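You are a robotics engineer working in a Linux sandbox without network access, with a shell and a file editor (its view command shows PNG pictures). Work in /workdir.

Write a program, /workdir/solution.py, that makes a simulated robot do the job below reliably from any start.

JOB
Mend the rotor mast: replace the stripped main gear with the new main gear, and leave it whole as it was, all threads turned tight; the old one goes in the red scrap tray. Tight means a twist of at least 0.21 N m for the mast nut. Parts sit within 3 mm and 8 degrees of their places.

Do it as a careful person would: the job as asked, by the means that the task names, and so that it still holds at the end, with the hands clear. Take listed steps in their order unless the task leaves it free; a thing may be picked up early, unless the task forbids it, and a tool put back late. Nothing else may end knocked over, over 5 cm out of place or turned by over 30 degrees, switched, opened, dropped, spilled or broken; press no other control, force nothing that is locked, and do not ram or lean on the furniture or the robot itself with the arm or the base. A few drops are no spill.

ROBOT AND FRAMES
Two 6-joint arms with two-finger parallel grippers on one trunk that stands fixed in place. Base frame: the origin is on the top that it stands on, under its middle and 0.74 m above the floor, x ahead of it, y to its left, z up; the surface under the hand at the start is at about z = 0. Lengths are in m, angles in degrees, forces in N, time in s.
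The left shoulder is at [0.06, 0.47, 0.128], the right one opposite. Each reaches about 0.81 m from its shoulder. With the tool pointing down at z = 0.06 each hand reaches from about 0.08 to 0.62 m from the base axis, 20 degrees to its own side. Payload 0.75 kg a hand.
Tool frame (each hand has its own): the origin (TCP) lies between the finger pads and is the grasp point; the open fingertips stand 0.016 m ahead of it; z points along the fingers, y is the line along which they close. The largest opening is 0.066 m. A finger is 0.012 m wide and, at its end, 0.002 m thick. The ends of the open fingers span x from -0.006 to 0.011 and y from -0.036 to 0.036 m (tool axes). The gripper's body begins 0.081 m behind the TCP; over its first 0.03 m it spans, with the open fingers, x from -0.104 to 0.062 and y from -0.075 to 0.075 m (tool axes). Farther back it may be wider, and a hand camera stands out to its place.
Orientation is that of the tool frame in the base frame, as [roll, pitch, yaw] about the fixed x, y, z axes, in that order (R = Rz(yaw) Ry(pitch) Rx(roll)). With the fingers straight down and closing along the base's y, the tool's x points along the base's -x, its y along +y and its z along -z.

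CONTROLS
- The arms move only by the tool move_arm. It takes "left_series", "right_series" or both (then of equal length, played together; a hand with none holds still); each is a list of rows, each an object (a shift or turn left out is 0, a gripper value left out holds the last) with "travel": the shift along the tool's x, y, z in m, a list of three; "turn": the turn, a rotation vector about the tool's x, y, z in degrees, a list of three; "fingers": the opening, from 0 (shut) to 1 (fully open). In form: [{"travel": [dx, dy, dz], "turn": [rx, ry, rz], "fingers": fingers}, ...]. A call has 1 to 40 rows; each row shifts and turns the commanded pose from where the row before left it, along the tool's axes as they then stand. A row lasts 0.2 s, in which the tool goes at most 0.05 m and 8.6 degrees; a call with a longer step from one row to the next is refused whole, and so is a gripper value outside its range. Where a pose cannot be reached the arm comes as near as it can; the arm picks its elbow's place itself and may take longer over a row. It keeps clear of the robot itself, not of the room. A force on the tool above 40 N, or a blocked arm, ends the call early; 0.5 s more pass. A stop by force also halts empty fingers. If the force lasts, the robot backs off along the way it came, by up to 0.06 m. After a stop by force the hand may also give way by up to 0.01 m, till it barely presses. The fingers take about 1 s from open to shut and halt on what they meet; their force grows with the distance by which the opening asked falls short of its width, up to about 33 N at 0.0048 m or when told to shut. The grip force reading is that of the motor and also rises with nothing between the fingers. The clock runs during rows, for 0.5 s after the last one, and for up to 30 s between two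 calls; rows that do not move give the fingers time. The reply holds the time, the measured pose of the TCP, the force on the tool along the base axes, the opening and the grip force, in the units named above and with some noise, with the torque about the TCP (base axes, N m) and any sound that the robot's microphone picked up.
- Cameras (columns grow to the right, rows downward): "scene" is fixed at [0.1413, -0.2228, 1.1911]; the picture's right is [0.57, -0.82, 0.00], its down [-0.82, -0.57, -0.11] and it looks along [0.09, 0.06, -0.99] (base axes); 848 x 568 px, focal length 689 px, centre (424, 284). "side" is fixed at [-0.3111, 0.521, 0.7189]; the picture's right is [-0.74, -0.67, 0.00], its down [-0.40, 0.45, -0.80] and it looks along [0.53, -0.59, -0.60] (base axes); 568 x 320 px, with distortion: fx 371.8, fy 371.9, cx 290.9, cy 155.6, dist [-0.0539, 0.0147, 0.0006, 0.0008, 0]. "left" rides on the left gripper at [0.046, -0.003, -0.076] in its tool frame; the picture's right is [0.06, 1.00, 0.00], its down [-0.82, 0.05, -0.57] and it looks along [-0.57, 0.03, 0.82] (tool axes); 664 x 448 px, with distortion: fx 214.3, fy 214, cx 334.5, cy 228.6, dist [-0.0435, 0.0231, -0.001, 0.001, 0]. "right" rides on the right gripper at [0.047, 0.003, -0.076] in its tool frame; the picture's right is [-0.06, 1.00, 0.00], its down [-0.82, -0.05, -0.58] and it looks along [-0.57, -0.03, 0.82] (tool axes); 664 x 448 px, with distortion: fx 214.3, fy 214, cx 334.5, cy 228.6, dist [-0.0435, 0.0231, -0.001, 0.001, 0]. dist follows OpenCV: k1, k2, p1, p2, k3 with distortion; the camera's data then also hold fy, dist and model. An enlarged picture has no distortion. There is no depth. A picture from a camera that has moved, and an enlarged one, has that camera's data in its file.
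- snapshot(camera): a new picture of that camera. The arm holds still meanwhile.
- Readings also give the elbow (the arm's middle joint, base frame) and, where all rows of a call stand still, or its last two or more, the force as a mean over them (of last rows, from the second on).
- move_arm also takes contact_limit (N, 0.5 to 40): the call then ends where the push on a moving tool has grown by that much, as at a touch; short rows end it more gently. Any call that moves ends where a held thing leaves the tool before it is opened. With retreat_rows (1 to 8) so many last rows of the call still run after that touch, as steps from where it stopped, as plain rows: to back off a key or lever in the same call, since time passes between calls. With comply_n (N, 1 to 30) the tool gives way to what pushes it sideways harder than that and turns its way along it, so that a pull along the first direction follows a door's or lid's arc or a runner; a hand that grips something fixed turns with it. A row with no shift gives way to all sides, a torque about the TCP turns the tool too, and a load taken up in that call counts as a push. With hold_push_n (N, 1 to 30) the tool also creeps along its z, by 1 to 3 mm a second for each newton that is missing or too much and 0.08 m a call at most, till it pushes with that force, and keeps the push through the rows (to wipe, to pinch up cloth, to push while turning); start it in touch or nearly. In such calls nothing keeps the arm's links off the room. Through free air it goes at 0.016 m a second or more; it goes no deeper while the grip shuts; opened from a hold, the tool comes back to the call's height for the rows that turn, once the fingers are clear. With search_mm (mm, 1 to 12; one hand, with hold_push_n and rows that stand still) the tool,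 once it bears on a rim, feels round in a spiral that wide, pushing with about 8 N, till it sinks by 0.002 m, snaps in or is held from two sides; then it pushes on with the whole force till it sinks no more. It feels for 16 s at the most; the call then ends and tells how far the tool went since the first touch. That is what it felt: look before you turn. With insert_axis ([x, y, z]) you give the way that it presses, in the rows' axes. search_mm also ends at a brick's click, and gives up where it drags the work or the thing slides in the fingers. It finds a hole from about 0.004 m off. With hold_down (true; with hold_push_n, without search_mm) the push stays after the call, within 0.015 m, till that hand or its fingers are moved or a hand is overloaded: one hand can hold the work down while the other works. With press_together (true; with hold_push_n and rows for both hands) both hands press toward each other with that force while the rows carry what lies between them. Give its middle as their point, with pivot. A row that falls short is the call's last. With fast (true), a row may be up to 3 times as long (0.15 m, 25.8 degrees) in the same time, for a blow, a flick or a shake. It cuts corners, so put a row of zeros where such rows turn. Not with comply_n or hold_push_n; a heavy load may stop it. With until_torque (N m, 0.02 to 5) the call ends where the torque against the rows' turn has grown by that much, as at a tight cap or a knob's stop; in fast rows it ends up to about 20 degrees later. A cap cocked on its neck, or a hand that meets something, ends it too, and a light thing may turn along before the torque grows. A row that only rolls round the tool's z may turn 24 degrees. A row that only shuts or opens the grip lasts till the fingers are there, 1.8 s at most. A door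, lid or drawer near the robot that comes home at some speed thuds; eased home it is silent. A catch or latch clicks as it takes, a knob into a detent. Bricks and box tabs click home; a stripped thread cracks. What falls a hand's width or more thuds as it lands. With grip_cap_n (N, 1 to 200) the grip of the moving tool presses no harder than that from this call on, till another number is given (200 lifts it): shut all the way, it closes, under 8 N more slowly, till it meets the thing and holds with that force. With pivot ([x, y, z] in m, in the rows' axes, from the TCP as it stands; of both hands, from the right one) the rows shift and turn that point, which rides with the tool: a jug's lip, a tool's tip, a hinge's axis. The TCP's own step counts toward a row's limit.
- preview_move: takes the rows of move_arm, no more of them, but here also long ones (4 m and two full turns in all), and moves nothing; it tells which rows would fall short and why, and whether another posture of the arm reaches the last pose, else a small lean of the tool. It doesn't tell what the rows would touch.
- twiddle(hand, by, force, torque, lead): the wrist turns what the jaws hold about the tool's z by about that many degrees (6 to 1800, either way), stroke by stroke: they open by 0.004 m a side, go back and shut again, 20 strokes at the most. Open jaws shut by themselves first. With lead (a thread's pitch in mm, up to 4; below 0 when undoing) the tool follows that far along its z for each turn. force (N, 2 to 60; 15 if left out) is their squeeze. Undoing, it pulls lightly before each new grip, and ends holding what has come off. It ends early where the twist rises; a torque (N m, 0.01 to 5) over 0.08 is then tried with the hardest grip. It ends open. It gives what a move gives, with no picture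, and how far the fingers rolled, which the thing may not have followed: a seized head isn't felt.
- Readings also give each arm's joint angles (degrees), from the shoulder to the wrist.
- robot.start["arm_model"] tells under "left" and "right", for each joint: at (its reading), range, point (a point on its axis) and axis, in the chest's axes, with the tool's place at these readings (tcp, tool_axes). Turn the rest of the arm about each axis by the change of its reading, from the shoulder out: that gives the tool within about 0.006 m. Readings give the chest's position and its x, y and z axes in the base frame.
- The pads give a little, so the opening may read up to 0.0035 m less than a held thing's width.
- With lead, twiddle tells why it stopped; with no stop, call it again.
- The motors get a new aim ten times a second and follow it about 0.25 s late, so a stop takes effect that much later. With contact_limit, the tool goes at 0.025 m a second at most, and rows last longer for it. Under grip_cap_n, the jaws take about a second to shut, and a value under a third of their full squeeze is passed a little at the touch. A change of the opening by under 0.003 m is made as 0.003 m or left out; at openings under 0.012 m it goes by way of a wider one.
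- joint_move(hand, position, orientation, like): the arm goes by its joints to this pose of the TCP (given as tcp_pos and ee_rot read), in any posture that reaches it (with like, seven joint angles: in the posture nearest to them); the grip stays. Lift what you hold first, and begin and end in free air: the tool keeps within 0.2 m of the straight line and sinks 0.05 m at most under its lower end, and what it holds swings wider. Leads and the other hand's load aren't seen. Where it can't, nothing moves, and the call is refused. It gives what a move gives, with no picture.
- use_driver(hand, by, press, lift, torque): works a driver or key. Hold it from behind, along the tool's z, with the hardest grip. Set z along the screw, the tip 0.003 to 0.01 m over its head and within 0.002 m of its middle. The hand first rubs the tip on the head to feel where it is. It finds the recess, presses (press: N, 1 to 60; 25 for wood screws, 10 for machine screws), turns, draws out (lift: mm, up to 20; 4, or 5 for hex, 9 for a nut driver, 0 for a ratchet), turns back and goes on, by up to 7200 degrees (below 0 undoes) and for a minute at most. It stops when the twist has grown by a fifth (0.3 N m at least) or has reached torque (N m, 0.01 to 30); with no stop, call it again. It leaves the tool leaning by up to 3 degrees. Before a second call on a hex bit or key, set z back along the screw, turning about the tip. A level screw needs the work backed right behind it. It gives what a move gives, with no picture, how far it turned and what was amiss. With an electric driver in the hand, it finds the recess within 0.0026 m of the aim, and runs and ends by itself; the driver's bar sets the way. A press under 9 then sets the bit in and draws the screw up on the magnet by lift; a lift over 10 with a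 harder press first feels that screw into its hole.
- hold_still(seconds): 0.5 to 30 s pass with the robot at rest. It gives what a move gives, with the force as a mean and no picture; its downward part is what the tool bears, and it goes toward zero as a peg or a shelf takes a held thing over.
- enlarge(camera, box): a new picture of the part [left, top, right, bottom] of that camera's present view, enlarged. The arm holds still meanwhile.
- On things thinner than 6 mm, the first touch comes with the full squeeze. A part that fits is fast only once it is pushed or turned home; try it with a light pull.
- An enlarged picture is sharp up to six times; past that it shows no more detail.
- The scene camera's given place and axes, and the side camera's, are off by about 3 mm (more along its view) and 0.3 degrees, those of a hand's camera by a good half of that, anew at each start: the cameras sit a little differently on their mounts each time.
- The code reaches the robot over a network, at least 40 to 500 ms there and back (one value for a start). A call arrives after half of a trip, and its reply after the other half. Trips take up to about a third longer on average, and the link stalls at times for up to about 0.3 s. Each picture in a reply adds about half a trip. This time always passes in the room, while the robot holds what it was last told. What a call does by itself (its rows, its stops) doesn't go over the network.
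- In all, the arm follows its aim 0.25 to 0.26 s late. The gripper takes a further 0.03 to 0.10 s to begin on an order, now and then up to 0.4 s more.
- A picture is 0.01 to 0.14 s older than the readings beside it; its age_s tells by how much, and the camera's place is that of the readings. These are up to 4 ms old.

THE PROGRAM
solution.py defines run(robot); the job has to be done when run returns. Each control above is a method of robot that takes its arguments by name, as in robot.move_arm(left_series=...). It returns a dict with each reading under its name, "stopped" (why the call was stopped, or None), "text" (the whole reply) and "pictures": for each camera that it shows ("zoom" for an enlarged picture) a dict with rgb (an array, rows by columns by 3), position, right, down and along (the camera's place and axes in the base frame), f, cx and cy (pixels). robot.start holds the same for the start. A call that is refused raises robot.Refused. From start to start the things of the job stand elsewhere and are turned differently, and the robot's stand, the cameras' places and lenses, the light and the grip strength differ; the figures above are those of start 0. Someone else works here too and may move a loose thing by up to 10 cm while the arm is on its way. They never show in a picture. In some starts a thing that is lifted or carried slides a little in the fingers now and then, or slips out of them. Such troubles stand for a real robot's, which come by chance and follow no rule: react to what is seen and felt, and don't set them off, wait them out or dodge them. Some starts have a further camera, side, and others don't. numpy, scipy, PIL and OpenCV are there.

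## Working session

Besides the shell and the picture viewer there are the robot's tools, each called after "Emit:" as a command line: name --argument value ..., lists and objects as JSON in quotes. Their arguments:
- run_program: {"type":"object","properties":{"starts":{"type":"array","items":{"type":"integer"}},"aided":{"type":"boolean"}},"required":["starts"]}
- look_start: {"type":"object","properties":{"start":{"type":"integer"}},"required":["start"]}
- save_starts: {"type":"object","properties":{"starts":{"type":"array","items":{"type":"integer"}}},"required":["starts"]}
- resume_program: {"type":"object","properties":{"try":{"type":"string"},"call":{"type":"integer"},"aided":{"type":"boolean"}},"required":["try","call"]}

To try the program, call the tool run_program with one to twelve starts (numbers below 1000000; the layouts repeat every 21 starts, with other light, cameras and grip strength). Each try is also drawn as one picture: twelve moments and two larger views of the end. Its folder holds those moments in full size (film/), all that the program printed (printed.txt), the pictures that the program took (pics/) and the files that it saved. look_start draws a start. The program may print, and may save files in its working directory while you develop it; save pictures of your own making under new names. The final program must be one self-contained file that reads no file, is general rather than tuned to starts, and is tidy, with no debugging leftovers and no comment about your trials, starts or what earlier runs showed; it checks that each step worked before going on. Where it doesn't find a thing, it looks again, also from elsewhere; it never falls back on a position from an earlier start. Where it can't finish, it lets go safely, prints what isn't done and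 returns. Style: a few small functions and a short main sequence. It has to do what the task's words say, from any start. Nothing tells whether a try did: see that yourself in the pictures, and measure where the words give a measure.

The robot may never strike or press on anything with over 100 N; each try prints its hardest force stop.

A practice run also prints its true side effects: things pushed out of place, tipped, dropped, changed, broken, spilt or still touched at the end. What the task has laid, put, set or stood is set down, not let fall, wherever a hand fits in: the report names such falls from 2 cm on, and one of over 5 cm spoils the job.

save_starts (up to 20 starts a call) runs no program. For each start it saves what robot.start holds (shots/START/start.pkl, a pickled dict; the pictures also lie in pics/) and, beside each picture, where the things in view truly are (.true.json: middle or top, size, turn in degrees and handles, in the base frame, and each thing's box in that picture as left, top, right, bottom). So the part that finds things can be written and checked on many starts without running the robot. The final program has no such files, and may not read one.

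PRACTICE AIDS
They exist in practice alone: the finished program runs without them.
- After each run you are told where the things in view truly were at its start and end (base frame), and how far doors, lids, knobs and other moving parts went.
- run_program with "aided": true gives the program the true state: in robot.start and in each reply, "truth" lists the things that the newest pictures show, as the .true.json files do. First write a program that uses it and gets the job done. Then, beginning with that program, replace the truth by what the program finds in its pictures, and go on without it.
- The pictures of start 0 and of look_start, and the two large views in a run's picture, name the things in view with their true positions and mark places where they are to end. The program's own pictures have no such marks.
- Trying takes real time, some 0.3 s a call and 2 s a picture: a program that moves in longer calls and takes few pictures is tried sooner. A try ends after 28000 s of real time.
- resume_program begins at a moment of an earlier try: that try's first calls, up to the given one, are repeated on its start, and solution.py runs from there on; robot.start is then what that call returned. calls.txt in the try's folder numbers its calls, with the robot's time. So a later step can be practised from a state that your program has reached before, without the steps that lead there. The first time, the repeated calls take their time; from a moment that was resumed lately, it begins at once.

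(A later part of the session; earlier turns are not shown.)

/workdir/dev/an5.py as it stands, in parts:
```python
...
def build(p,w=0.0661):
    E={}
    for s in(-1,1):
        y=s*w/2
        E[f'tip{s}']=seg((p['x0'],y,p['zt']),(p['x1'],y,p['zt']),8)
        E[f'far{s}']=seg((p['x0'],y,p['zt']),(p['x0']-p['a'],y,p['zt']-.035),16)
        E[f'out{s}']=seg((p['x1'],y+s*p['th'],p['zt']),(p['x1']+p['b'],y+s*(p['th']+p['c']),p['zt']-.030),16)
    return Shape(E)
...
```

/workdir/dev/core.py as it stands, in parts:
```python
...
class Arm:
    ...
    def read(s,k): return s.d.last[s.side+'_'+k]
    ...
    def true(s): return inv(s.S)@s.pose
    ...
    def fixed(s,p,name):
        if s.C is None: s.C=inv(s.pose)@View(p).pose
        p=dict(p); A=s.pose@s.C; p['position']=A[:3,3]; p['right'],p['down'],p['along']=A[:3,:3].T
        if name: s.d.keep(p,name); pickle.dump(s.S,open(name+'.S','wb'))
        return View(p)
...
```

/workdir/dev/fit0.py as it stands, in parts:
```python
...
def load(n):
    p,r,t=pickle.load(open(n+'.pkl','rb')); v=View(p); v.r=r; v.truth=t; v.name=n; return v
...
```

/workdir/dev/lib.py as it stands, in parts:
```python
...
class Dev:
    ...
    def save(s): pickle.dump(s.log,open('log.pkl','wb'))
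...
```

View /workdir/dev/b.png

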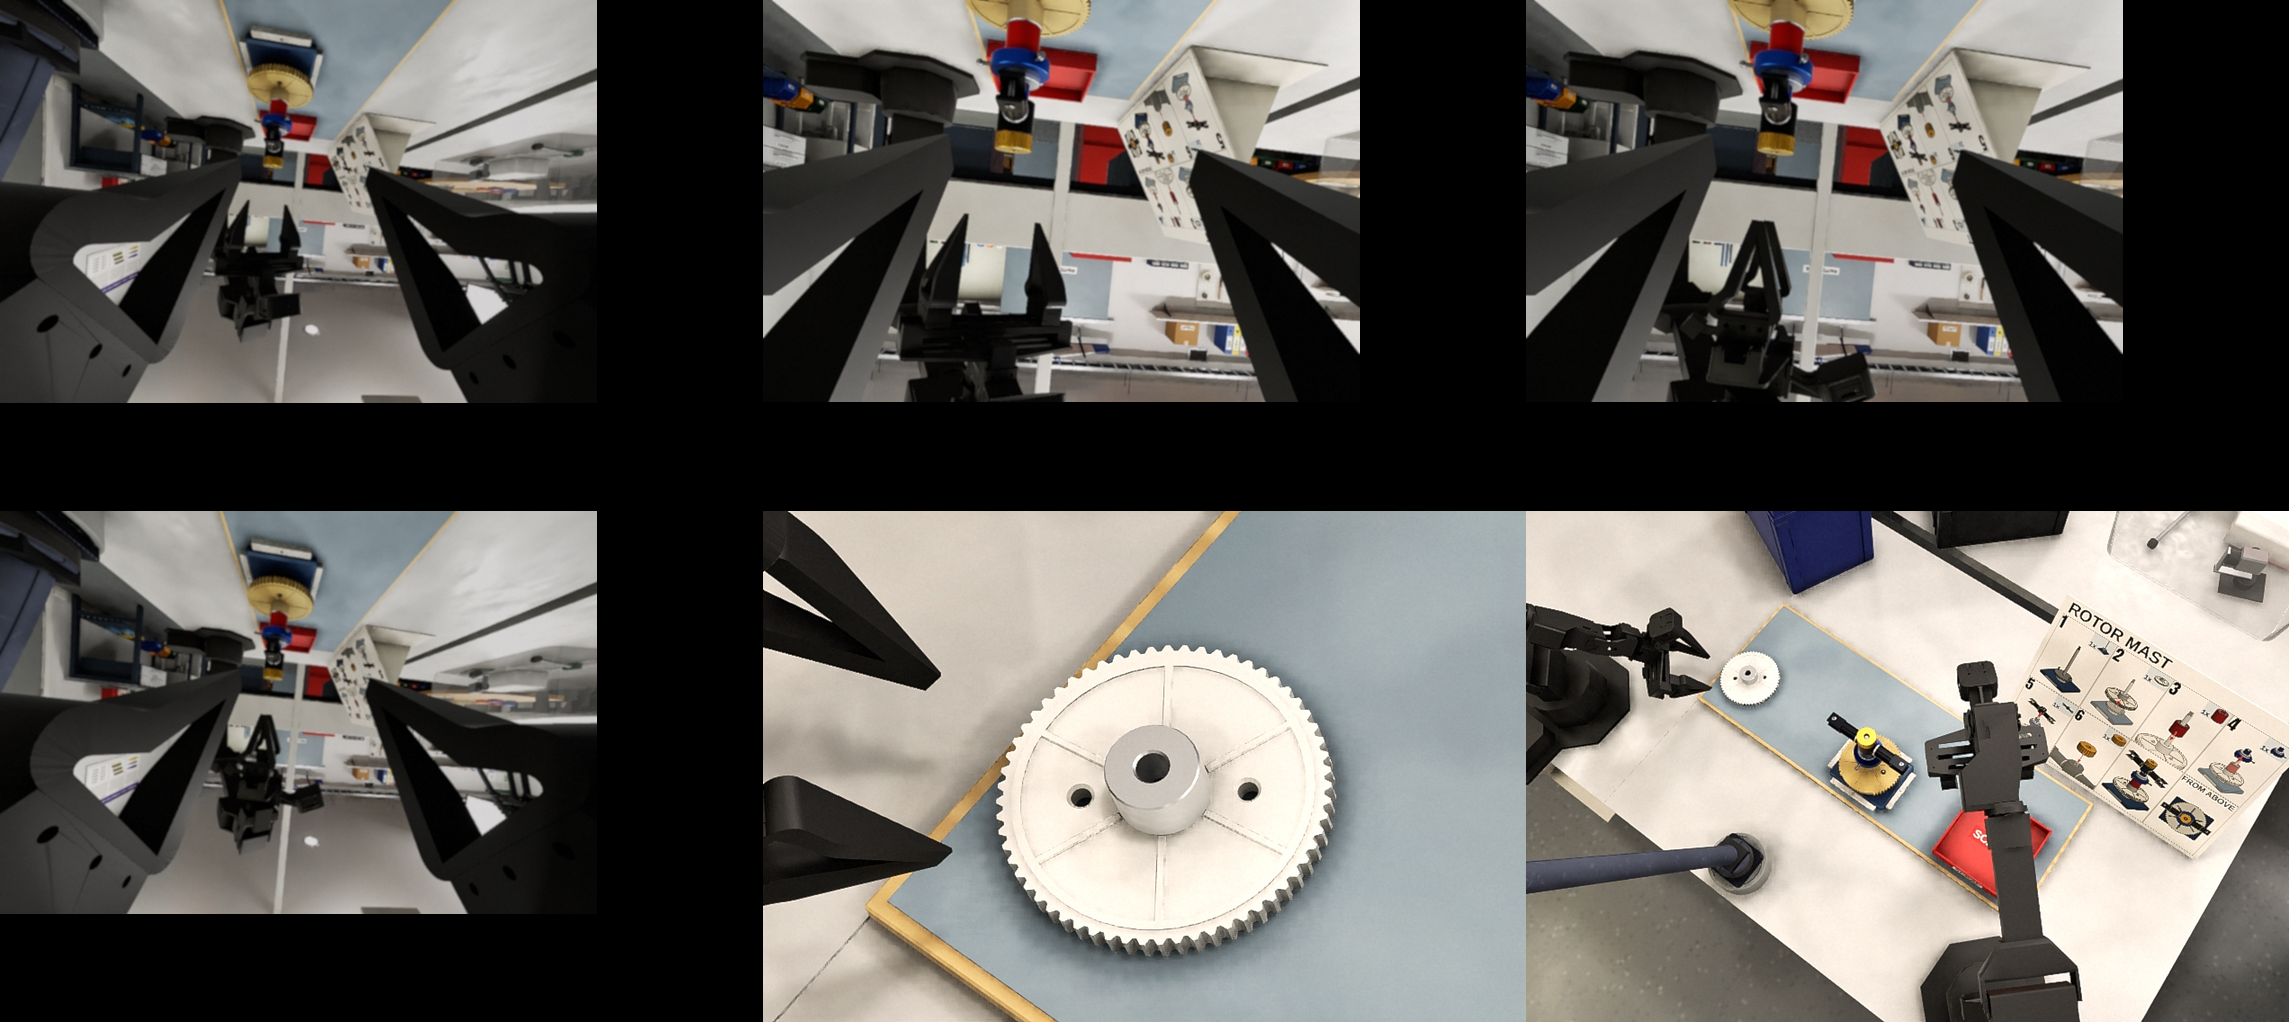

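```bash
cd /workdir
cat > dev/p1.py <<'E'
"""Replace the stripped main gear of the rotor mast by the new one.

All places are in the board's frame: its origin lies on the table under the middle of the stand's nest,
y runs along the board away from the tray, and z is up. The hands read their own pose only roughly, so
each picture first tells where the hand is over the board, and then where the thing in question is.
"""
import cv2
import numpy as np
from numpy.linalg import inv, norm


class Trouble(Exception):
    """A step did not come out as it should."""


# ---------------------------------------------------------------- poses

def pose(x=0.0, y=0.0, z=0.0, yaw=0.0, pitch=0.0, roll=0.0):
    """A rigid transform, with its angles in degrees."""
    result = np.eye(4)
    for turn in np.diag(np.radians([roll, pitch, yaw])):
        result[:3, :3] = cv2.Rodrigues(turn)[0] @ result[:3, :3]
    result[:3, 3] = x, y, z
    return result


def shifted(start, change):
    """The pose shifted by change[:3] and turned about its own origin by change[3:] (radians)."""
    result = start.copy()
    result[:3, :3] = cv2.Rodrigues(np.asarray(change[3:], float))[0] @ start[:3, :3]
    result[:3, 3] += change[:3]
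    return result


def gap(start, end):
    """The change that takes one pose to the other."""
    turn = Rotation.from_matrix(end[:3, :3] @ start[:3, :3].T).as_rotvec()
    return np.r_[end[:3, 3] - start[:3, 3], turn]


def carry(frame, points):
    return points @ frame[:3, :3].T + frame[:3, 3]


def yaw_of(frame):
    return np.degrees(np.arctan2(frame[1, 0], frame[0, 0]))


def lean_of(frame):
    return np.degrees(np.arccos(np.clip(frame[2, 2], -1, 1)))


def wrap(angle, period=360):
    return (angle + period / 2) % period - period / 2


def spread(shift, turn):
    """The covariance of a pose that is unsure by so many metres and degrees."""
    return np.diag(np.r_[np.broadcast_to(shift, 3), np.radians(np.broadcast_to(turn, 3))] ** 2)


# ---------------------------------------------------------------- shapes
# An edge is an array of pairs: a point on it, and a second point just beside it along the edge.

def line(start, end, spacing=0.002):
    start, way = np.array(start, float), np.subtract(end, start)
    count = max(2, int(norm(way) / spacing))
    points = start + np.outer((np.arange(count) + 0.5) / count, way)
    return np.stack([points, points + 1e-4 * way / norm(way)], 1)


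def ring(radius, z, x=0.0, y=0.0):
    count = int(np.clip(radius * 3000, 16, 64))
    angle = np.linspace(0, 2 * np.pi, count, endpoint=False)[:, None] + [0, 1e-4 / radius]
    return np.stack([x + radius * np.cos(angle), y + radius * np.sin(angle), z + 0 * angle], 2)


def rectangle(x0, x1, y0, y1, z, spacing=0.003):
    corners = [(x0, y0, z), (x1, y0, z), (x1, y1, z), (x0, y1, z)]
    return np.vstack([line(corners[k - 1], corners[k], spacing) for k in range(4)])


class Box:
    """A solid that shows its top edges and hides what is behind it."""

    def __init__(self, x0, x1, y0, y1, z0, z1, frame=np.eye(4)):
        self.low, self.high, self.frame = np.array([x0, y0, z0]), np.array([x1, y1, z1]), frame

    def outline(self, eye):
        return rectangle(self.low[0], self.high[0], self.low[1], self.high[1], self.high[2])

    def passage(self, eye, rays):
        """Where each ray enters and leaves, as shares of its length."""
        ends = (np.array([self.low + 3e-4, self.high - 3e-4])[:, None] - eye) / rays
        return ends.min(0).max(1), ends.max(0).min(1)


class Cylinder(Box):
    def __init__(self, radius, z0, z1, frame=np.eye(4)):
        super().__init__(-radius, radius, -radius, radius, z0, z1, frame)
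        self.radius = radius

    def outline(self, eye):
        z0, z1, distance = self.low[2], self.high[2], norm(eye[:2])
        edges = [ring(self.radius, z0), ring(self.radius, z1)]
        if distance > 1.2 * self.radius:
            for angle in np.arctan2(eye[1], eye[0]) + np.arccos(self.radius / distance) * np.array([-1, 1]):
                x, y = self.radius * np.cos(angle), self.radius * np.sin(angle)
                edges.append(line((x, y, z0), (x, y, z1)))
        return np.vstack(edges)

    def passage(self, eye, rays):
        enter, leave = super().passage(eye, rays)
        a, b = (rays[:, :2] ** 2).sum(1), rays[:, :2] @ eye[:2]
        root = np.sqrt(np.maximum(b * b - a * (eye[:2] @ eye[:2] - (self.radius - 3e-4) ** 2), 0))
        return np.maximum(enter, (-b - root) / a), np.minimum(leave, (-b + root) / a)


class Shape:
    """Solids, the lines drawn on them, and spots that have the colour which tint() scores."""

    def __init__(self, solids=(), marks=(), tint=None, spots=None):
        self.solids, self.marks, self.tint, self.spots = list(solids), list(marks), tint, spots

    def edges(self, eye):
        """The edges that face an eye at that place."""
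        edges = np.vstack(self.marks + [carry(solid.frame, solid.outline(carry(inv(solid.frame), eye)))
                                        for solid in self.solids])
        return edges[~self.hides(eye, edges[:, 0])]

    def hides(self, eye, points):
        hidden = np.zeros(len(points), bool)
        for solid in self.solids:
            back = inv(solid.frame)
            origin = carry(back, eye)
            enter, leave = solid.passage(origin, carry(back, points) - origin + 1e-9)
            hidden |= np.maximum(enter, 0) < np.minimum(leave, 1)
        return hidden


# ---------------------------------------------------------------- pictures

class View:
    """A picture, and the shapes (with their poses in the camera's frame) that may hide things in it."""

    def __init__(self, picture):
        self.lens = picture
        self.image = cv2.GaussianBlur(picture['rgb'].astype(np.float32), (0, 0), 0.8)
        self.size = np.array(self.image.shape[1::-1])

    def project(self, points):
        lens, depth = self.lens, np.maximum(points[..., 2], 1e-3)
        x, y = points[..., 0] / depth, points[..., 1] / depth
        if 'dist' in lens:
            k1, k2, p1, p2, k3 = lens['dist']
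            r = x * x + y * y
            gain = 1 + k1 * r + k2 * r ** 2 + k3 * r ** 3
            x, y = (x * gain + 2 * p1 * x * y + p2 * (r + 2 * x * x),
                    y * gain + 2 * p2 * x * y + p1 * (r + 2 * y * y))
        return np.stack([lens['cx'] + lens['f'] * x, lens['cy'] + lens.get('fy', lens['f']) * y], -1) - 0.5

    def shows(self, points, screens=()):
        """Which of the points (camera frame) are in the picture and not behind one of the screens."""
        pixels = self.project(points)
        seen = (points[:, 2] > 0.02) & (pixels > 2).all(1) & (pixels < self.size - 3).all(1)
        for shape, frame in screens:
            back = inv(frame)
            seen &= ~shape.hides(back[:3, 3], carry(back, points))
        return seen

    def sample(self, pixels):
        return cv2.remap(self.image, pixels.astype(np.float32), None, cv2.INTER_LINEAR,
                         borderMode=cv2.BORDER_REPLICATE)

    def match(self, edges, reach):
        """For each edge point: the normal, how far along it the picture has an edge, and how clearly."""
        pixels = self.project(edges)
        along = pixels[:, 1] - pixels[:, 0]
        along /= norm(along, axis=1, keepdims=True) + 1e-12
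        normal = along[:, ::-1] * [-1, 1]
        steps = np.arange(-reach - 2, reach + 2.1, 0.5)
        across = pixels[:, :1] + steps[:, None] * normal[:, None]
        profile = sum(self.sample(across + side * along[:, None]) for side in (-1.5, 0, 1.5)) / 3
        slope = 2 * norm(np.gradient(profile, axis=1), axis=2)
        before, here, after = slope[:, :-2], slope[:, 1:-1], slope[:, 2:]
        steps = steps[1:-1]
        peak = (here >= before) & (here > after) & (here > 4) & (abs(steps) <= reach)
        merit = peak * np.sqrt(np.minimum(here, 40)) * np.exp(-(steps / reach) ** 2)
        best = np.arange(len(edges)), merit.argmax(1)
        fine = (before - after)[best] / np.minimum((before - 2 * here + after)[best], -1e-6) / 4
        return normal, steps[best[1]] + fine * peak[best], peak[best] * np.minimum(here[best] / 12, 1)


def camera_of(picture):
    """The camera's pose in the base frame, as the picture gives it."""
    result = pose(*picture['position'])
    result[:3, :3] = Rotation.from_matrix(np.c_[picture['right'], picture['down'], picture['along']]).as_matrix()
    return result


def refine(views, shape, seen, doubt, screens, guess, reaches):
    """Adjust guess till the shape, at seen(guess) in the camera's frame, lies on the pictures' edges.

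    doubt is the covariance of guess about zero. Returns the new guess, its covariance, and the share of
    the shape's edges that the pictures bear out.
    """
    known = inv(doubt)
    for reach in reaches:
        frame = seen(guess)
        edges = shape.edges(inv(frame)[:3, 3])
        shown = [(view, edges[view.shows(carry(frame, edges[:, 0]), screens)]) for view in views]
        shown = [(view, edges) for view, edges in shown if len(edges) > 8]
        if not shown:
            return guess, doubt, 0.0
        for _ in range(2):
            frame, nudged = seen(guess), [seen(guess + 1e-5 * unit) for unit in np.eye(len(guess))]
            rows = []
            for view, edges in shown:
                normal, offset, clarity = view.match(carry(frame, edges), reach)
                pixels = view.project(np.array([carry(other, edges[:, 0]) for other in [frame] + nudged]))
                rows.append(np.c_[((pixels[1:] - pixels[0]) * normal).sum(2).T / 1e-5, offset, clarity])
            rows = np.vstack(rows)
            slopes, offset, clarity = rows[:, :-2], rows[:, -2], rows[:, -1]
            step = np.zeros(len(guess))
            for scale in reach / np.array([2, 3, 4, 4]):
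                weight = clarity / (1 + ((offset - slopes @ step) / scale) ** 2) ** 2 / max(scale, 1.5) ** 2
                sureness = slopes.T @ (slopes * weight[:, None]) + known
                step = np.linalg.solve(sureness, slopes.T @ (weight * offset) - known @ guess)
            guess = guess + step
    return guess, inv(sureness), np.mean(clarity * np.exp(-((offset - slopes @ step) / 1.3) ** 2))


def fit(views, shape, seen, doubt, screens=(), starts=6):
    """The best of several refinements, which begin at guesses drawn from the doubt."""
    guesses = np.random.default_rng(0).multivariate_normal(np.zeros(len(doubt)), doubt, starts)
    guesses[0] = 0
    results = [refine(views[-1:], shape, seen, doubt, screens, guess, reaches)
               for guess in guesses for reaches in [(16, 8, 4) if guess[0] > 0 else (6, 4)]]
    best = max(results, key=lambda result: result[2])[0]
    return refine(views, shape, seen, doubt, screens, best, (4, 2.5))


def search(view, camera, shape, around, radius, cell, yaws=(0,)):
    """The upright pose within radius of around at which the shape suits the view best, and its score."""
    edges = shape.edges(carry(inv(around), camera[:3, 3]))
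    edges = edges[abs(edges[:, 1, 2] - edges[:, 0, 2]) < 1e-6]
    margin, span = int(norm(edges[:, 0, :2], axis=1).max() / cell) + 2, 2 * int(radius / cell) + 1
    steps = (np.arange(span + 2 * margin) - span // 2 - margin) * cell
    grid = np.stack(np.meshgrid(steps, steps, [0.0], indexing='ij'), -1)[:, :, 0] + around[:3, 3]
    tints, grains = {}, {}
    for level in {round(z, 3) for z in np.r_[edges[:, 0, 2], shape.spots[:, 2]]}:
        top = cv2.GaussianBlur(view.sample(view.project(carry(inv(camera), grid + [0, 0, level]))), (0, 0), 0.7)
        grain = ((np.gradient(top, axis=1) - 1j * np.gradient(top, axis=0)) ** 2).sum(2)
        tints[level], grains[level] = shape.tint(top), grain / (abs(grain) + 60)

    def layers(maps, points):
        for (i, j), z in zip(np.rint(points[:, :2] / cell).astype(int) + margin, points[:, 2]):
            yield maps[round(z, 3)][i:i + span, j:j + span]

    best = -1.0, around
    for yaw in yaw_of(around) + np.array(yaws):
        turned = carry(pose(yaw=yaw), edges)
        along = (turned[:, 1] - turned[:, 0]) @ [1e4, -1e4j, 0]
        lines = sum(layer * way ** 2 for layer, way in zip(layers(grains, turned[:, 0]), along)).real
        colour = sum(layers(tints, carry(pose(yaw=yaw), shape.spots)))
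        score = lines / len(edges) * colour / len(shape.spots)
        i, j = np.unravel_index(score.argmax(), score.shape)
        if score[i, j] > best[0]:
            best = score[i, j], pose(*grid[i + margin, j + margin], yaw)
    return best[1], best[0]
E
sed -i 's/^from numpy.linalg import inv, norm$/from numpy.linalg import inv, norm\nfrom scipy.spatial.transform import Rotation/' dev/p1.py
cat > dev/p2.py <<'E'


# ---------------------------------------------------------------- what the things look like

def hue(weights, least, width=0.08):
    """Scores pixels from 0 to 1 by how far a mix of their colour shares exceeds least."""
    return lambda rgb: np.clip((rgb @ weights / (rgb.max(-1) + 10) - least) / width, 0, 1)


def dark(rgb):
    return np.clip((90 - rgb.max(-1)) / 30, 0, 1)


def pale(rgb):
    return np.clip((rgb.min(-1) / (rgb.max(-1) + 10) - 0.65) / 0.1, 0, 1)


def gear_shape(tint):
    holes = [ring(0.004, 0.010, y=y) for y in (-0.03, 0.03)]
    ribs = [carry(pose(yaw=yaw), line((0.02, 0, 0.0105), (0.046, 0, 0.0105), 0.004)) for yaw in range(0, 360, 60)]
    return Shape([Cylinder(0.0545, 0, 0.010), Cylinder(0.016, 0.010, 0.028)],
                 holes + ribs + [ring(0.048, 0.0105), ring(0.0062, 0.028)], tint, ring(0.04, 0.010)[::4, 0])


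def head_shape():
    solids = [Cylinder(0.016, 0, 0.029)]
    for yaw in (0, 180):
        solids += [Cylinder(0.0105, 0.019, 0.052, pose(z=0.0145, yaw=yaw, roll=90)),
                   Box(-0.009, 0.009, 0.052, 0.077, 0.004, 0.025, pose(yaw=yaw))]
    return Shape(solids, [], dark, line((0, -0.06, 0.025), (0, 0.06, 0.025), 0.008)[:, 0])


def swashplate_shape():
    links = [Cylinder(0.002, 0.0257, 0.036, pose(z=0.006, yaw=yaw, pitch=90)) for yaw in (-60, 60, 180)]
    return Shape([Cylinder(0.0257, 0, 0.012), Cylinder(0.018, 0.012, 0.020), Cylinder(0.0092, 0.020, 0.036)] + links,
                 [], hue([-1, 0, 1], 0.4), ring(0.022, 0.012)[::4, 0])


def board_shape():
    cleats = [Box(0.0512, 0.0605, -0.048, 0.048, 0.010, 0.019, pose(yaw=yaw)) for yaw in (0, 180)]
    cleats += [Box(-0.04, 0.04, 0.0612, 0.0705, 0.010, 0.019, pose(yaw=yaw)) for yaw in (0, 180)]
    spots = np.vstack([line((0.13, -0.33, 0.010), (0.13, 0.33, 0.010), 0.04),
                       line((-0.03, 0.10, 0.010), (-0.03, 0.33, 0.010), 0.04)])[:, 0]
    return Shape(cleats, [rectangle(-0.069, 0.179, -0.354, 0.354, 0.0102, 0.006)], hue([-1, 0, 1], 0.0), spots)


def fingers_shape(width):
    marks = []
    for side in (-1, 1):
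        y = side * width / 2
        marks += [line((-0.0013, y, 0.016), (0.0083, y, 0.016), 0.0012),
                  line((-0.0013, y, 0.016), (-0.0073, y, -0.019)),
                  line((0.0083, y + side * 0.0027, 0.016), (0.0154, y + side * 0.0117, -0.014))]
    return Shape([], marks)


RED = hue([1, -1, 0], 0.4)
BOARD = board_shape()
STAND = Shape([Box(-0.05, 0.05, -0.06, 0.06, 0, 0.012), Cylinder(0.036, 0.032, 0.036),
               Cylinder(0.005, 0.036, 0.155), Cylinder(0.004, 0.155, 0.165)])
TRAY = Shape([], [rectangle(-0.075, 0.075, -0.075, 0.075, 0.025, 0.005)], RED,
             rectangle(-0.05, 0.05, -0.05, 0.05, 0.004, 0.025)[:, 0])
NUT = Shape([Cylinder(0.016, 0, 0.014)], [ring(0.0047, 0.014)], hue([0.5, 0.5, -1], 0.4), ring(0.011, 0.014)[::3, 0])
HEAD = head_shape()
SWASHPLATE = swashplate_shape()
BLOCK = Shape([Cylinder(0.0148, 0, 0.028)], [ring(0.0105, 0.028), ring(0.0062, 0.028)], RED, ring(0.0127, 0.028)[::3, 0])
OLD_GEAR = gear_shape(hue([0.5, 0.5, -1], 0.15))
NEW_GEAR = gear_shape(pale)
E
cat > dev/vis.py <<'E'
import pickle, json, time
from PIL import Image
import numpy as np
np.set_printoptions(precision=4,suppress=True,linewidth=200)
exec(open('/workdir/dev/p1.py').read()+open('/workdir/dev/p2.py').read())
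def overlay(view,items,im=None,sc=1,screens=()):
    if im is None: im=cv2.resize(view.lens['rgb'],None,fx=sc,fy=sc,interpolation=cv2.INTER_CUBIC)
    for k,(shape,frame) in enumerate(items):
        E=shape.edges(inv(frame)[:3,3]); X=carry(frame,E[:,0]); X=X[view.shows(X,screens)]
        for u in view.project(X): cv2.circle(im,tuple(int(x) for x in np.round(((u+.5)*sc-.5)*16)),14,[(255,0,255),(0,255,0),(0,255,255),(255,128,0)][k%4],-1,cv2.LINE_AA,4)
    return im
def mont(ims,n,out='/workdir/dev/b.png'):
    w=max(i.shape[1] for i in ims);h=max(i.shape[0] for i in ims)
    W=Image.new('RGB',(w*n,h*((len(ims)+n-1)//n)))
    for k,i in enumerate(ims): W.paste(Image.fromarray(np.ascontiguousarray(i)),(w*(k%n),h*(k//n)))
    W.save(out)
E
cat > dev/t1.py <<'E'
from vis import *
import glob
ims=[]
for s in range(20):
    st=pickle.load(open(f'../shots/{s}/start.pkl','rb')); p=st['pictures']['scene']; v=View(p); cam=camera_of(p)
    t=json.load(open(glob.glob(f'../shots/{s}/pics/*scene.true.json')[0])); t=t['things'] if isinstance(t,dict) else t; t={x['name']:x for x in t}
    t0=time.time()
    A,sc=search(v,cam,BOARD,pose(.35,0,0),.35,.005,range(-180,180,2))
    x,cov,sup=fit([v],BOARD,lambda x:inv(cam)@shifted(A,x),spread([.006,.006,1e-4],[.01,.01,1]))
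    B=shifted(A,x); t1=time.time()
    c=inv(B)@cam
    Tr,st_=search(v,c,TRAY,pose(.05,-.1,.01),.3,.003,range(-45,45,5))
    G,sg=search(v,c,NEW_GEAR,pose(.05,.1,.01),.4,.002)
    print(s,A[:2,3],yaw_of(A).round(1),round(sc,2),'fit',((B[:2,3]-t['mast stand']['centre'][:2])*1000).round(1),yaw_of(B).round(2),round(sup,2),'| tray',Tr[:2,3],yaw_of(Tr).round(),round(st_,2),'| gear',(((B@G)[:2,3]-t['main gear']['centre'][:2])*1000).round(),round(sg,2),round(t1-t0,1),round(time.time()-t1,1))
    ims.append(cv2.resize(overlay(v,[(BOARD,inv(c)),(TRAY,inv(c)@Tr),(NEW_GEAR,inv(c)@G)]),None,fx=.5,fy=.5,interpolation=cv2.INTER_AREA))
mont(ims,5)
E
cd dev; python t1.py
```

```text
0 [ 0.275 -0.105] 0.0 0.25 fit [ -0.  -11.3] -0.02 0.68 | tray [ 0.029 -0.268] 0.0 0.26 | gear [-270. -267.] 0.28 5.1 0.7
1 [ 0.27  -0.085] 0.0 0.34 fit [-1.9 -6.5] 0.12 0.74 | tray [ 0.002 -0.25 ] 0.0 0.35 | gear [-3. -7.] 0.48 5.1 0.6
2 [ 0.265 -0.065] 0.0 0.27 fit [-6.1 11.2] -0.04 0.76 | tray [ 0.005 -0.247] 0.0 0.33 | gear [-6. 11.] 0.44 4.8 0.6
3 [ 0.27 -0.08] 0.0 0.49 fit [-1.5  0.7] -0.0 0.75 | tray [-0.001 -0.229] 0.0 0.36 | gear [-3.  2.] 0.39 4.7 0.5
4 [ 0.27 -0.08] 0.0 0.51 fit [1.  0.7] 0.34 0.8 | tray [ 0.002 -0.247] 0.0 0.82 | gear [-0. -0.] 0.45 4.2 0.6
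5 [ 0.26  -0.075] 0.0 0.51 fit [-9.3  4.5] 0.3 0.78 | tray [ 0.002 -0.247] 0.0 0.5 | gear [-12.   7.] 0.43 4.2 0.6
6 [ 0.265 -0.085] 0.0 0.45 fit [-3.7 -6.7] 0.17 0.82 | tray [ 0.011 -0.247] 0.0 0.89 | gear [-3. -6.] 0.45 4.2 0.5
7 [ 0.275 -0.065] -2.0 0.2 fit [ 4.4 -7.2] 0.04 0.79 | tray [ 0.002 -0.25 ] 0.0 0.8 | gear [ 4. -7.] 0.43 4.6 0.5
8 [ 0.265 -0.085] 0.0 0.61 fit [-4.4 -7.3] 0.07 0.85 | tray [ 0.014 -0.247] 0.0 0.92 | gear [-2. -8.] 0.45 4.2 0.5
9 [ 0.27  -0.075] 0.0 0.5 fit [-1.3  3.3] -0.11 0.79 | tray [ 0.011 -0.25 ] 0.0 0.88 | gear [0. 4.] 0.44 4.6 0.6
10 [ 0.265 -0.08 ] 0.0 0.52 fit [-3.3  1.5] 0.01 0.9 | tray [ 0.011 -0.244] 0.0 0.57 | gear [-6.  2.] 0.42 5.5 0.6
11 [ 0.255 -0.08 ] -2.0 0.36 fit [-2.6  2.8] 0.38 0.82 | tray [ 0.011 -0.247] 0.0 0.7 | gear [-5.  2.] 0.42 4.6 0.6
12 [ 0.27 -0.08] 0.0 0.57 fit [-0.8 -1.2] -0.15 0.82 | tray [ 0.014 -0.247] 0.0 0.92 | gear [1. 1.] 0.45 4.7 0.5
13 [ 0.27  -0.075] 0.0 0.63 fit [-1.2  5.4] -0.24 0.86 | tray [ 0.014 -0.25 ] 0.0 0.92 | gear [1. 7.] 0.46 4.4 0.7
14 [ 0.275 -0.075] 0.0 0.44 fit [5.8 5.3] 0.08 0.82 | tray [ 0.014 -0.25 ] 0.0 0.76 | gear [5. 7.] 0.45 4.3 0.5
15 [ 0.27  -0.035] 0.0 0.67 fit [ 0.9 -3.7] -0.1 0.85 | tray [ 0.017 -0.25 ] 0.0 0.75 | gear [-2. -4.] 0.43 5.2 0.6
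16 [ 0.265 -0.08 ] 0.0 0.43 fit [-1.9 -2.3] 0.09 0.82 | tray [ 0.002 -0.247] 0.0 0.6 | gear [-2.  1.] 0.45 4.9 0.7
17 [ 0.27 -0.08] 0.0 0.48 fit [-1.   1.6] -0.04 0.84 | tray [ 0.017 -0.25 ] 0.0 0.78 | gear [-1.  1.] 0.48 4.1 0.6
18 [ 0.265 -0.085] -2.0 0.24 fit [-3.1 -1.5] 0.12 0.82 | tray [ 0.011 -0.247] 0.0 0.89 | gear [-5. -1.] 0.48 4.2 0.5
19 [ 0.275 -0.08 ] 0.0 0.37 fit [ 3.3 -0.6] 0.03 0.78 | tray [ 0.005 -0.247] 0.0 0.49 | gear [ 3. -2.] 0.42 5.2 0.6
```

View /workdir/dev/b.png

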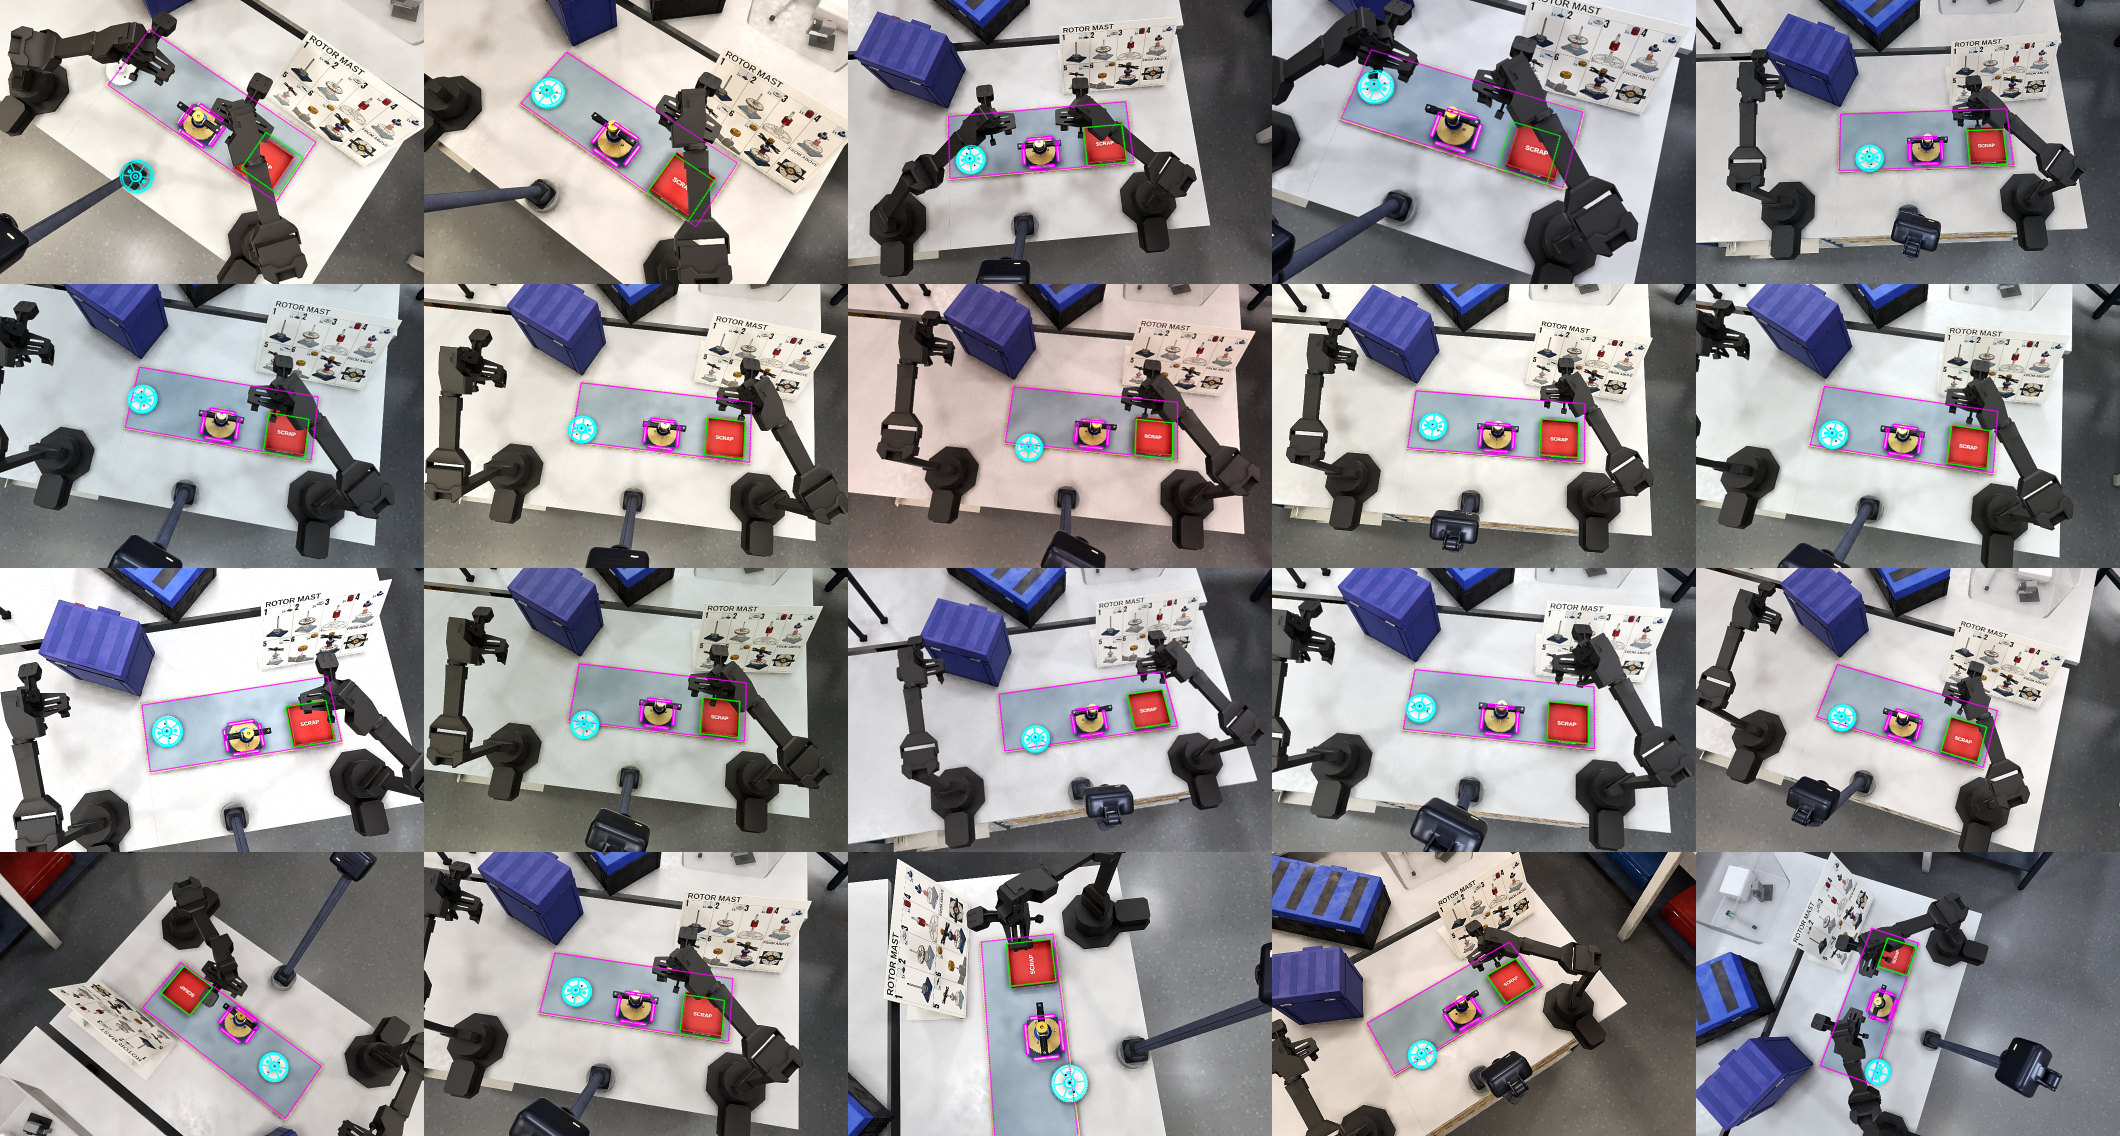

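```bash
cd /workdir/dev; cat > t2.py <<'E'
from vis import *
def L(run,n):
    p,r,t=pickle.load(open(f'../runs/{run}/{n}.pkl','rb')); S=pickle.load(open(f'../runs/{run}/{n}.S','rb'))
    tool=pose(*r['right_tcp_pos']); tool[:3,:3]=Rotation.from_euler('xyz',r['right_ee_rot'],degrees=True).as_matrix()
    return View(p),inv(S)@camera_of(p),inv(S)@tool
def desc(A): return f"{(A[:3,3]*1000).round(1)} yaw {yaw_of(A):.1f} up {np.degrees(A[:2,2]).round(1)}"
if __name__=='__main__':
  ims=[]
  R='011_start1'
  for a,z,sh,P,yaws in[('n5','n6',NUT,pose(.12,-.15,.01),[0]),('r8','r9',HEAD,pose(.12,-.02,.01),range(-20,20,3)),('s8','s9',SWASHPLATE,pose(.04,-.12,.01,-90),range(-60,60,4)),('b8','b9',BLOCK,pose(-.04,-.12,.01),[0])]:
    v,cam,tool=L(R,a); vz=L(R,z)[0]
    x,cov,sup=fit([v],BOARD,lambda x:inv(shifted(cam,x)),spread(.005,.7),starts=20); cam=shifted(cam,x)
    A,sc=search(v,cam,sh,P,.1,.001,yaws)
    x,cov,s2=fit([v,vz],sh,lambda x:inv(cam)@shifted(A,x),spread([.002,.002,.001],[.1,.1,4])); B=shifted(A,x)
    print(a,round(sup,2),'search',desc(A),round(sc,2),'fit',desc(B),round(s2,2))
    ims+=[overlay(v,[(sh,inv(cam)@B),(BOARD,inv(cam))]),overlay(vz,[(sh,inv(cam)@B)])]
  for R,a,z,sh,h in[(R,'n2','n3',NUT,.019),(R,'r6','r7',HEAD,.019),(R,'s6','s7',SWASHPLATE,.039),(R,'b6','b7',BLOCK,.025),('012_start1','g6',None,OLD_GEAR,.0235)]:
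    v,cam,tool=L(R,a); vs=[v]+([L(R,z)[0]] if z else [])
    A=pose(tool[0,3],tool[1,3],tool[2,3]-h-(.01 if not z else 0))
    x,cov,s2=fit(vs,sh,lambda x:inv(cam)@shifted(A,x),spread(.003,4),starts=12); B=shifted(A,x)
    print(a,desc(inv(pose(*tool[:3,3]))@B),round(s2,2),np.sqrt(np.diag(cov))*[1e3,1e3,1e3,57,57,57]); ims.append(overlay(vs[-1],[(sh,inv(cam)@B)]))
  for a in('e2','e3'):
    v,cam,tool=L('012_start1',a); vz=L('012_start1',a+'_z')[0]; A=pose(z=.01)
    x,cov,s2=fit([v,vz],STAND,lambda x:inv(cam)@shifted(A,x),spread([.002,.002,1e-4],[.1,.1,1])); B=shifted(A,x); print(a,desc(B),s2)
    ims.append(overlay(vz,[(STAND,inv(cam)@B),(BOARD,inv(cam))]))
  mont(ims[:8],4); mont(ims[8:],4,'c.png')
E
python t2.py
```

```text
n5 0.48 search [ 121. -145.   10.] yaw 0.0 up [0. 0.] 0.92 fit [ 120.4 -145.1    9.4] yaw -0.1 up [0. 0.] 0.73
r8 0.51 search [112. -25.  10.] yaw 1.0 up [0. 0.] 0.62 fit [112.7 -23.7   8.4] yaw 0.4 up [0. 0.] 0.51
s8 0.48 search [  29. -119.   10.] yaw -94.0 up [0. 0.] 0.82 fit [  28.7 -119.5    8.5] yaw -91.8 up [-0.  0.] 0.62
b8 0.46 search [ -51. -115.   10.] yaw 0.0 up [0. 0.] 0.92 fit [ -50.4 -115.4    8.9] yaw -0.1 up [-0. -0.] 0.75
n2 [  0.8   1.  -20.2] yaw 0.0 up [-1.3  1. ] 0.67 [0.0874 0.202  0.2429 0.4416 0.4616 3.9696]
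r6 [  0.1   0.2 -19.9] yaw 0.3 up [0.8 0.3] 0.5 [0.0933 0.1575 0.1683 0.2425 0.3132 0.0974]
s6 [  0.2  -3.2 -40. ] yaw 0.2 up [0.1 0.5] 0.55 [0.0735 0.0886 0.1806 0.2244 0.264  0.2369]
b6 [  0.3  -0.3 -25.7] yaw 0.1 up [-0.1  1.8] 0.67 [0.1173 0.1349 0.2118 0.2366 0.2966 3.978 ]
g6 [  0.8   0.6 -32.9] yaw -1.7 up [-0.1 -0.2] 0.48 [0.1482 0.2012 0.1863 0.46   0.339  0.5202]
e2 [-0.2 -0.3 10. ] yaw 0.1 up [-0.2 -0. ] 0.5601176428147209
e3 [-0.3 -0.4 10. ] yaw 0.0 up [ 0. -0.] 0.5538306593531096
```

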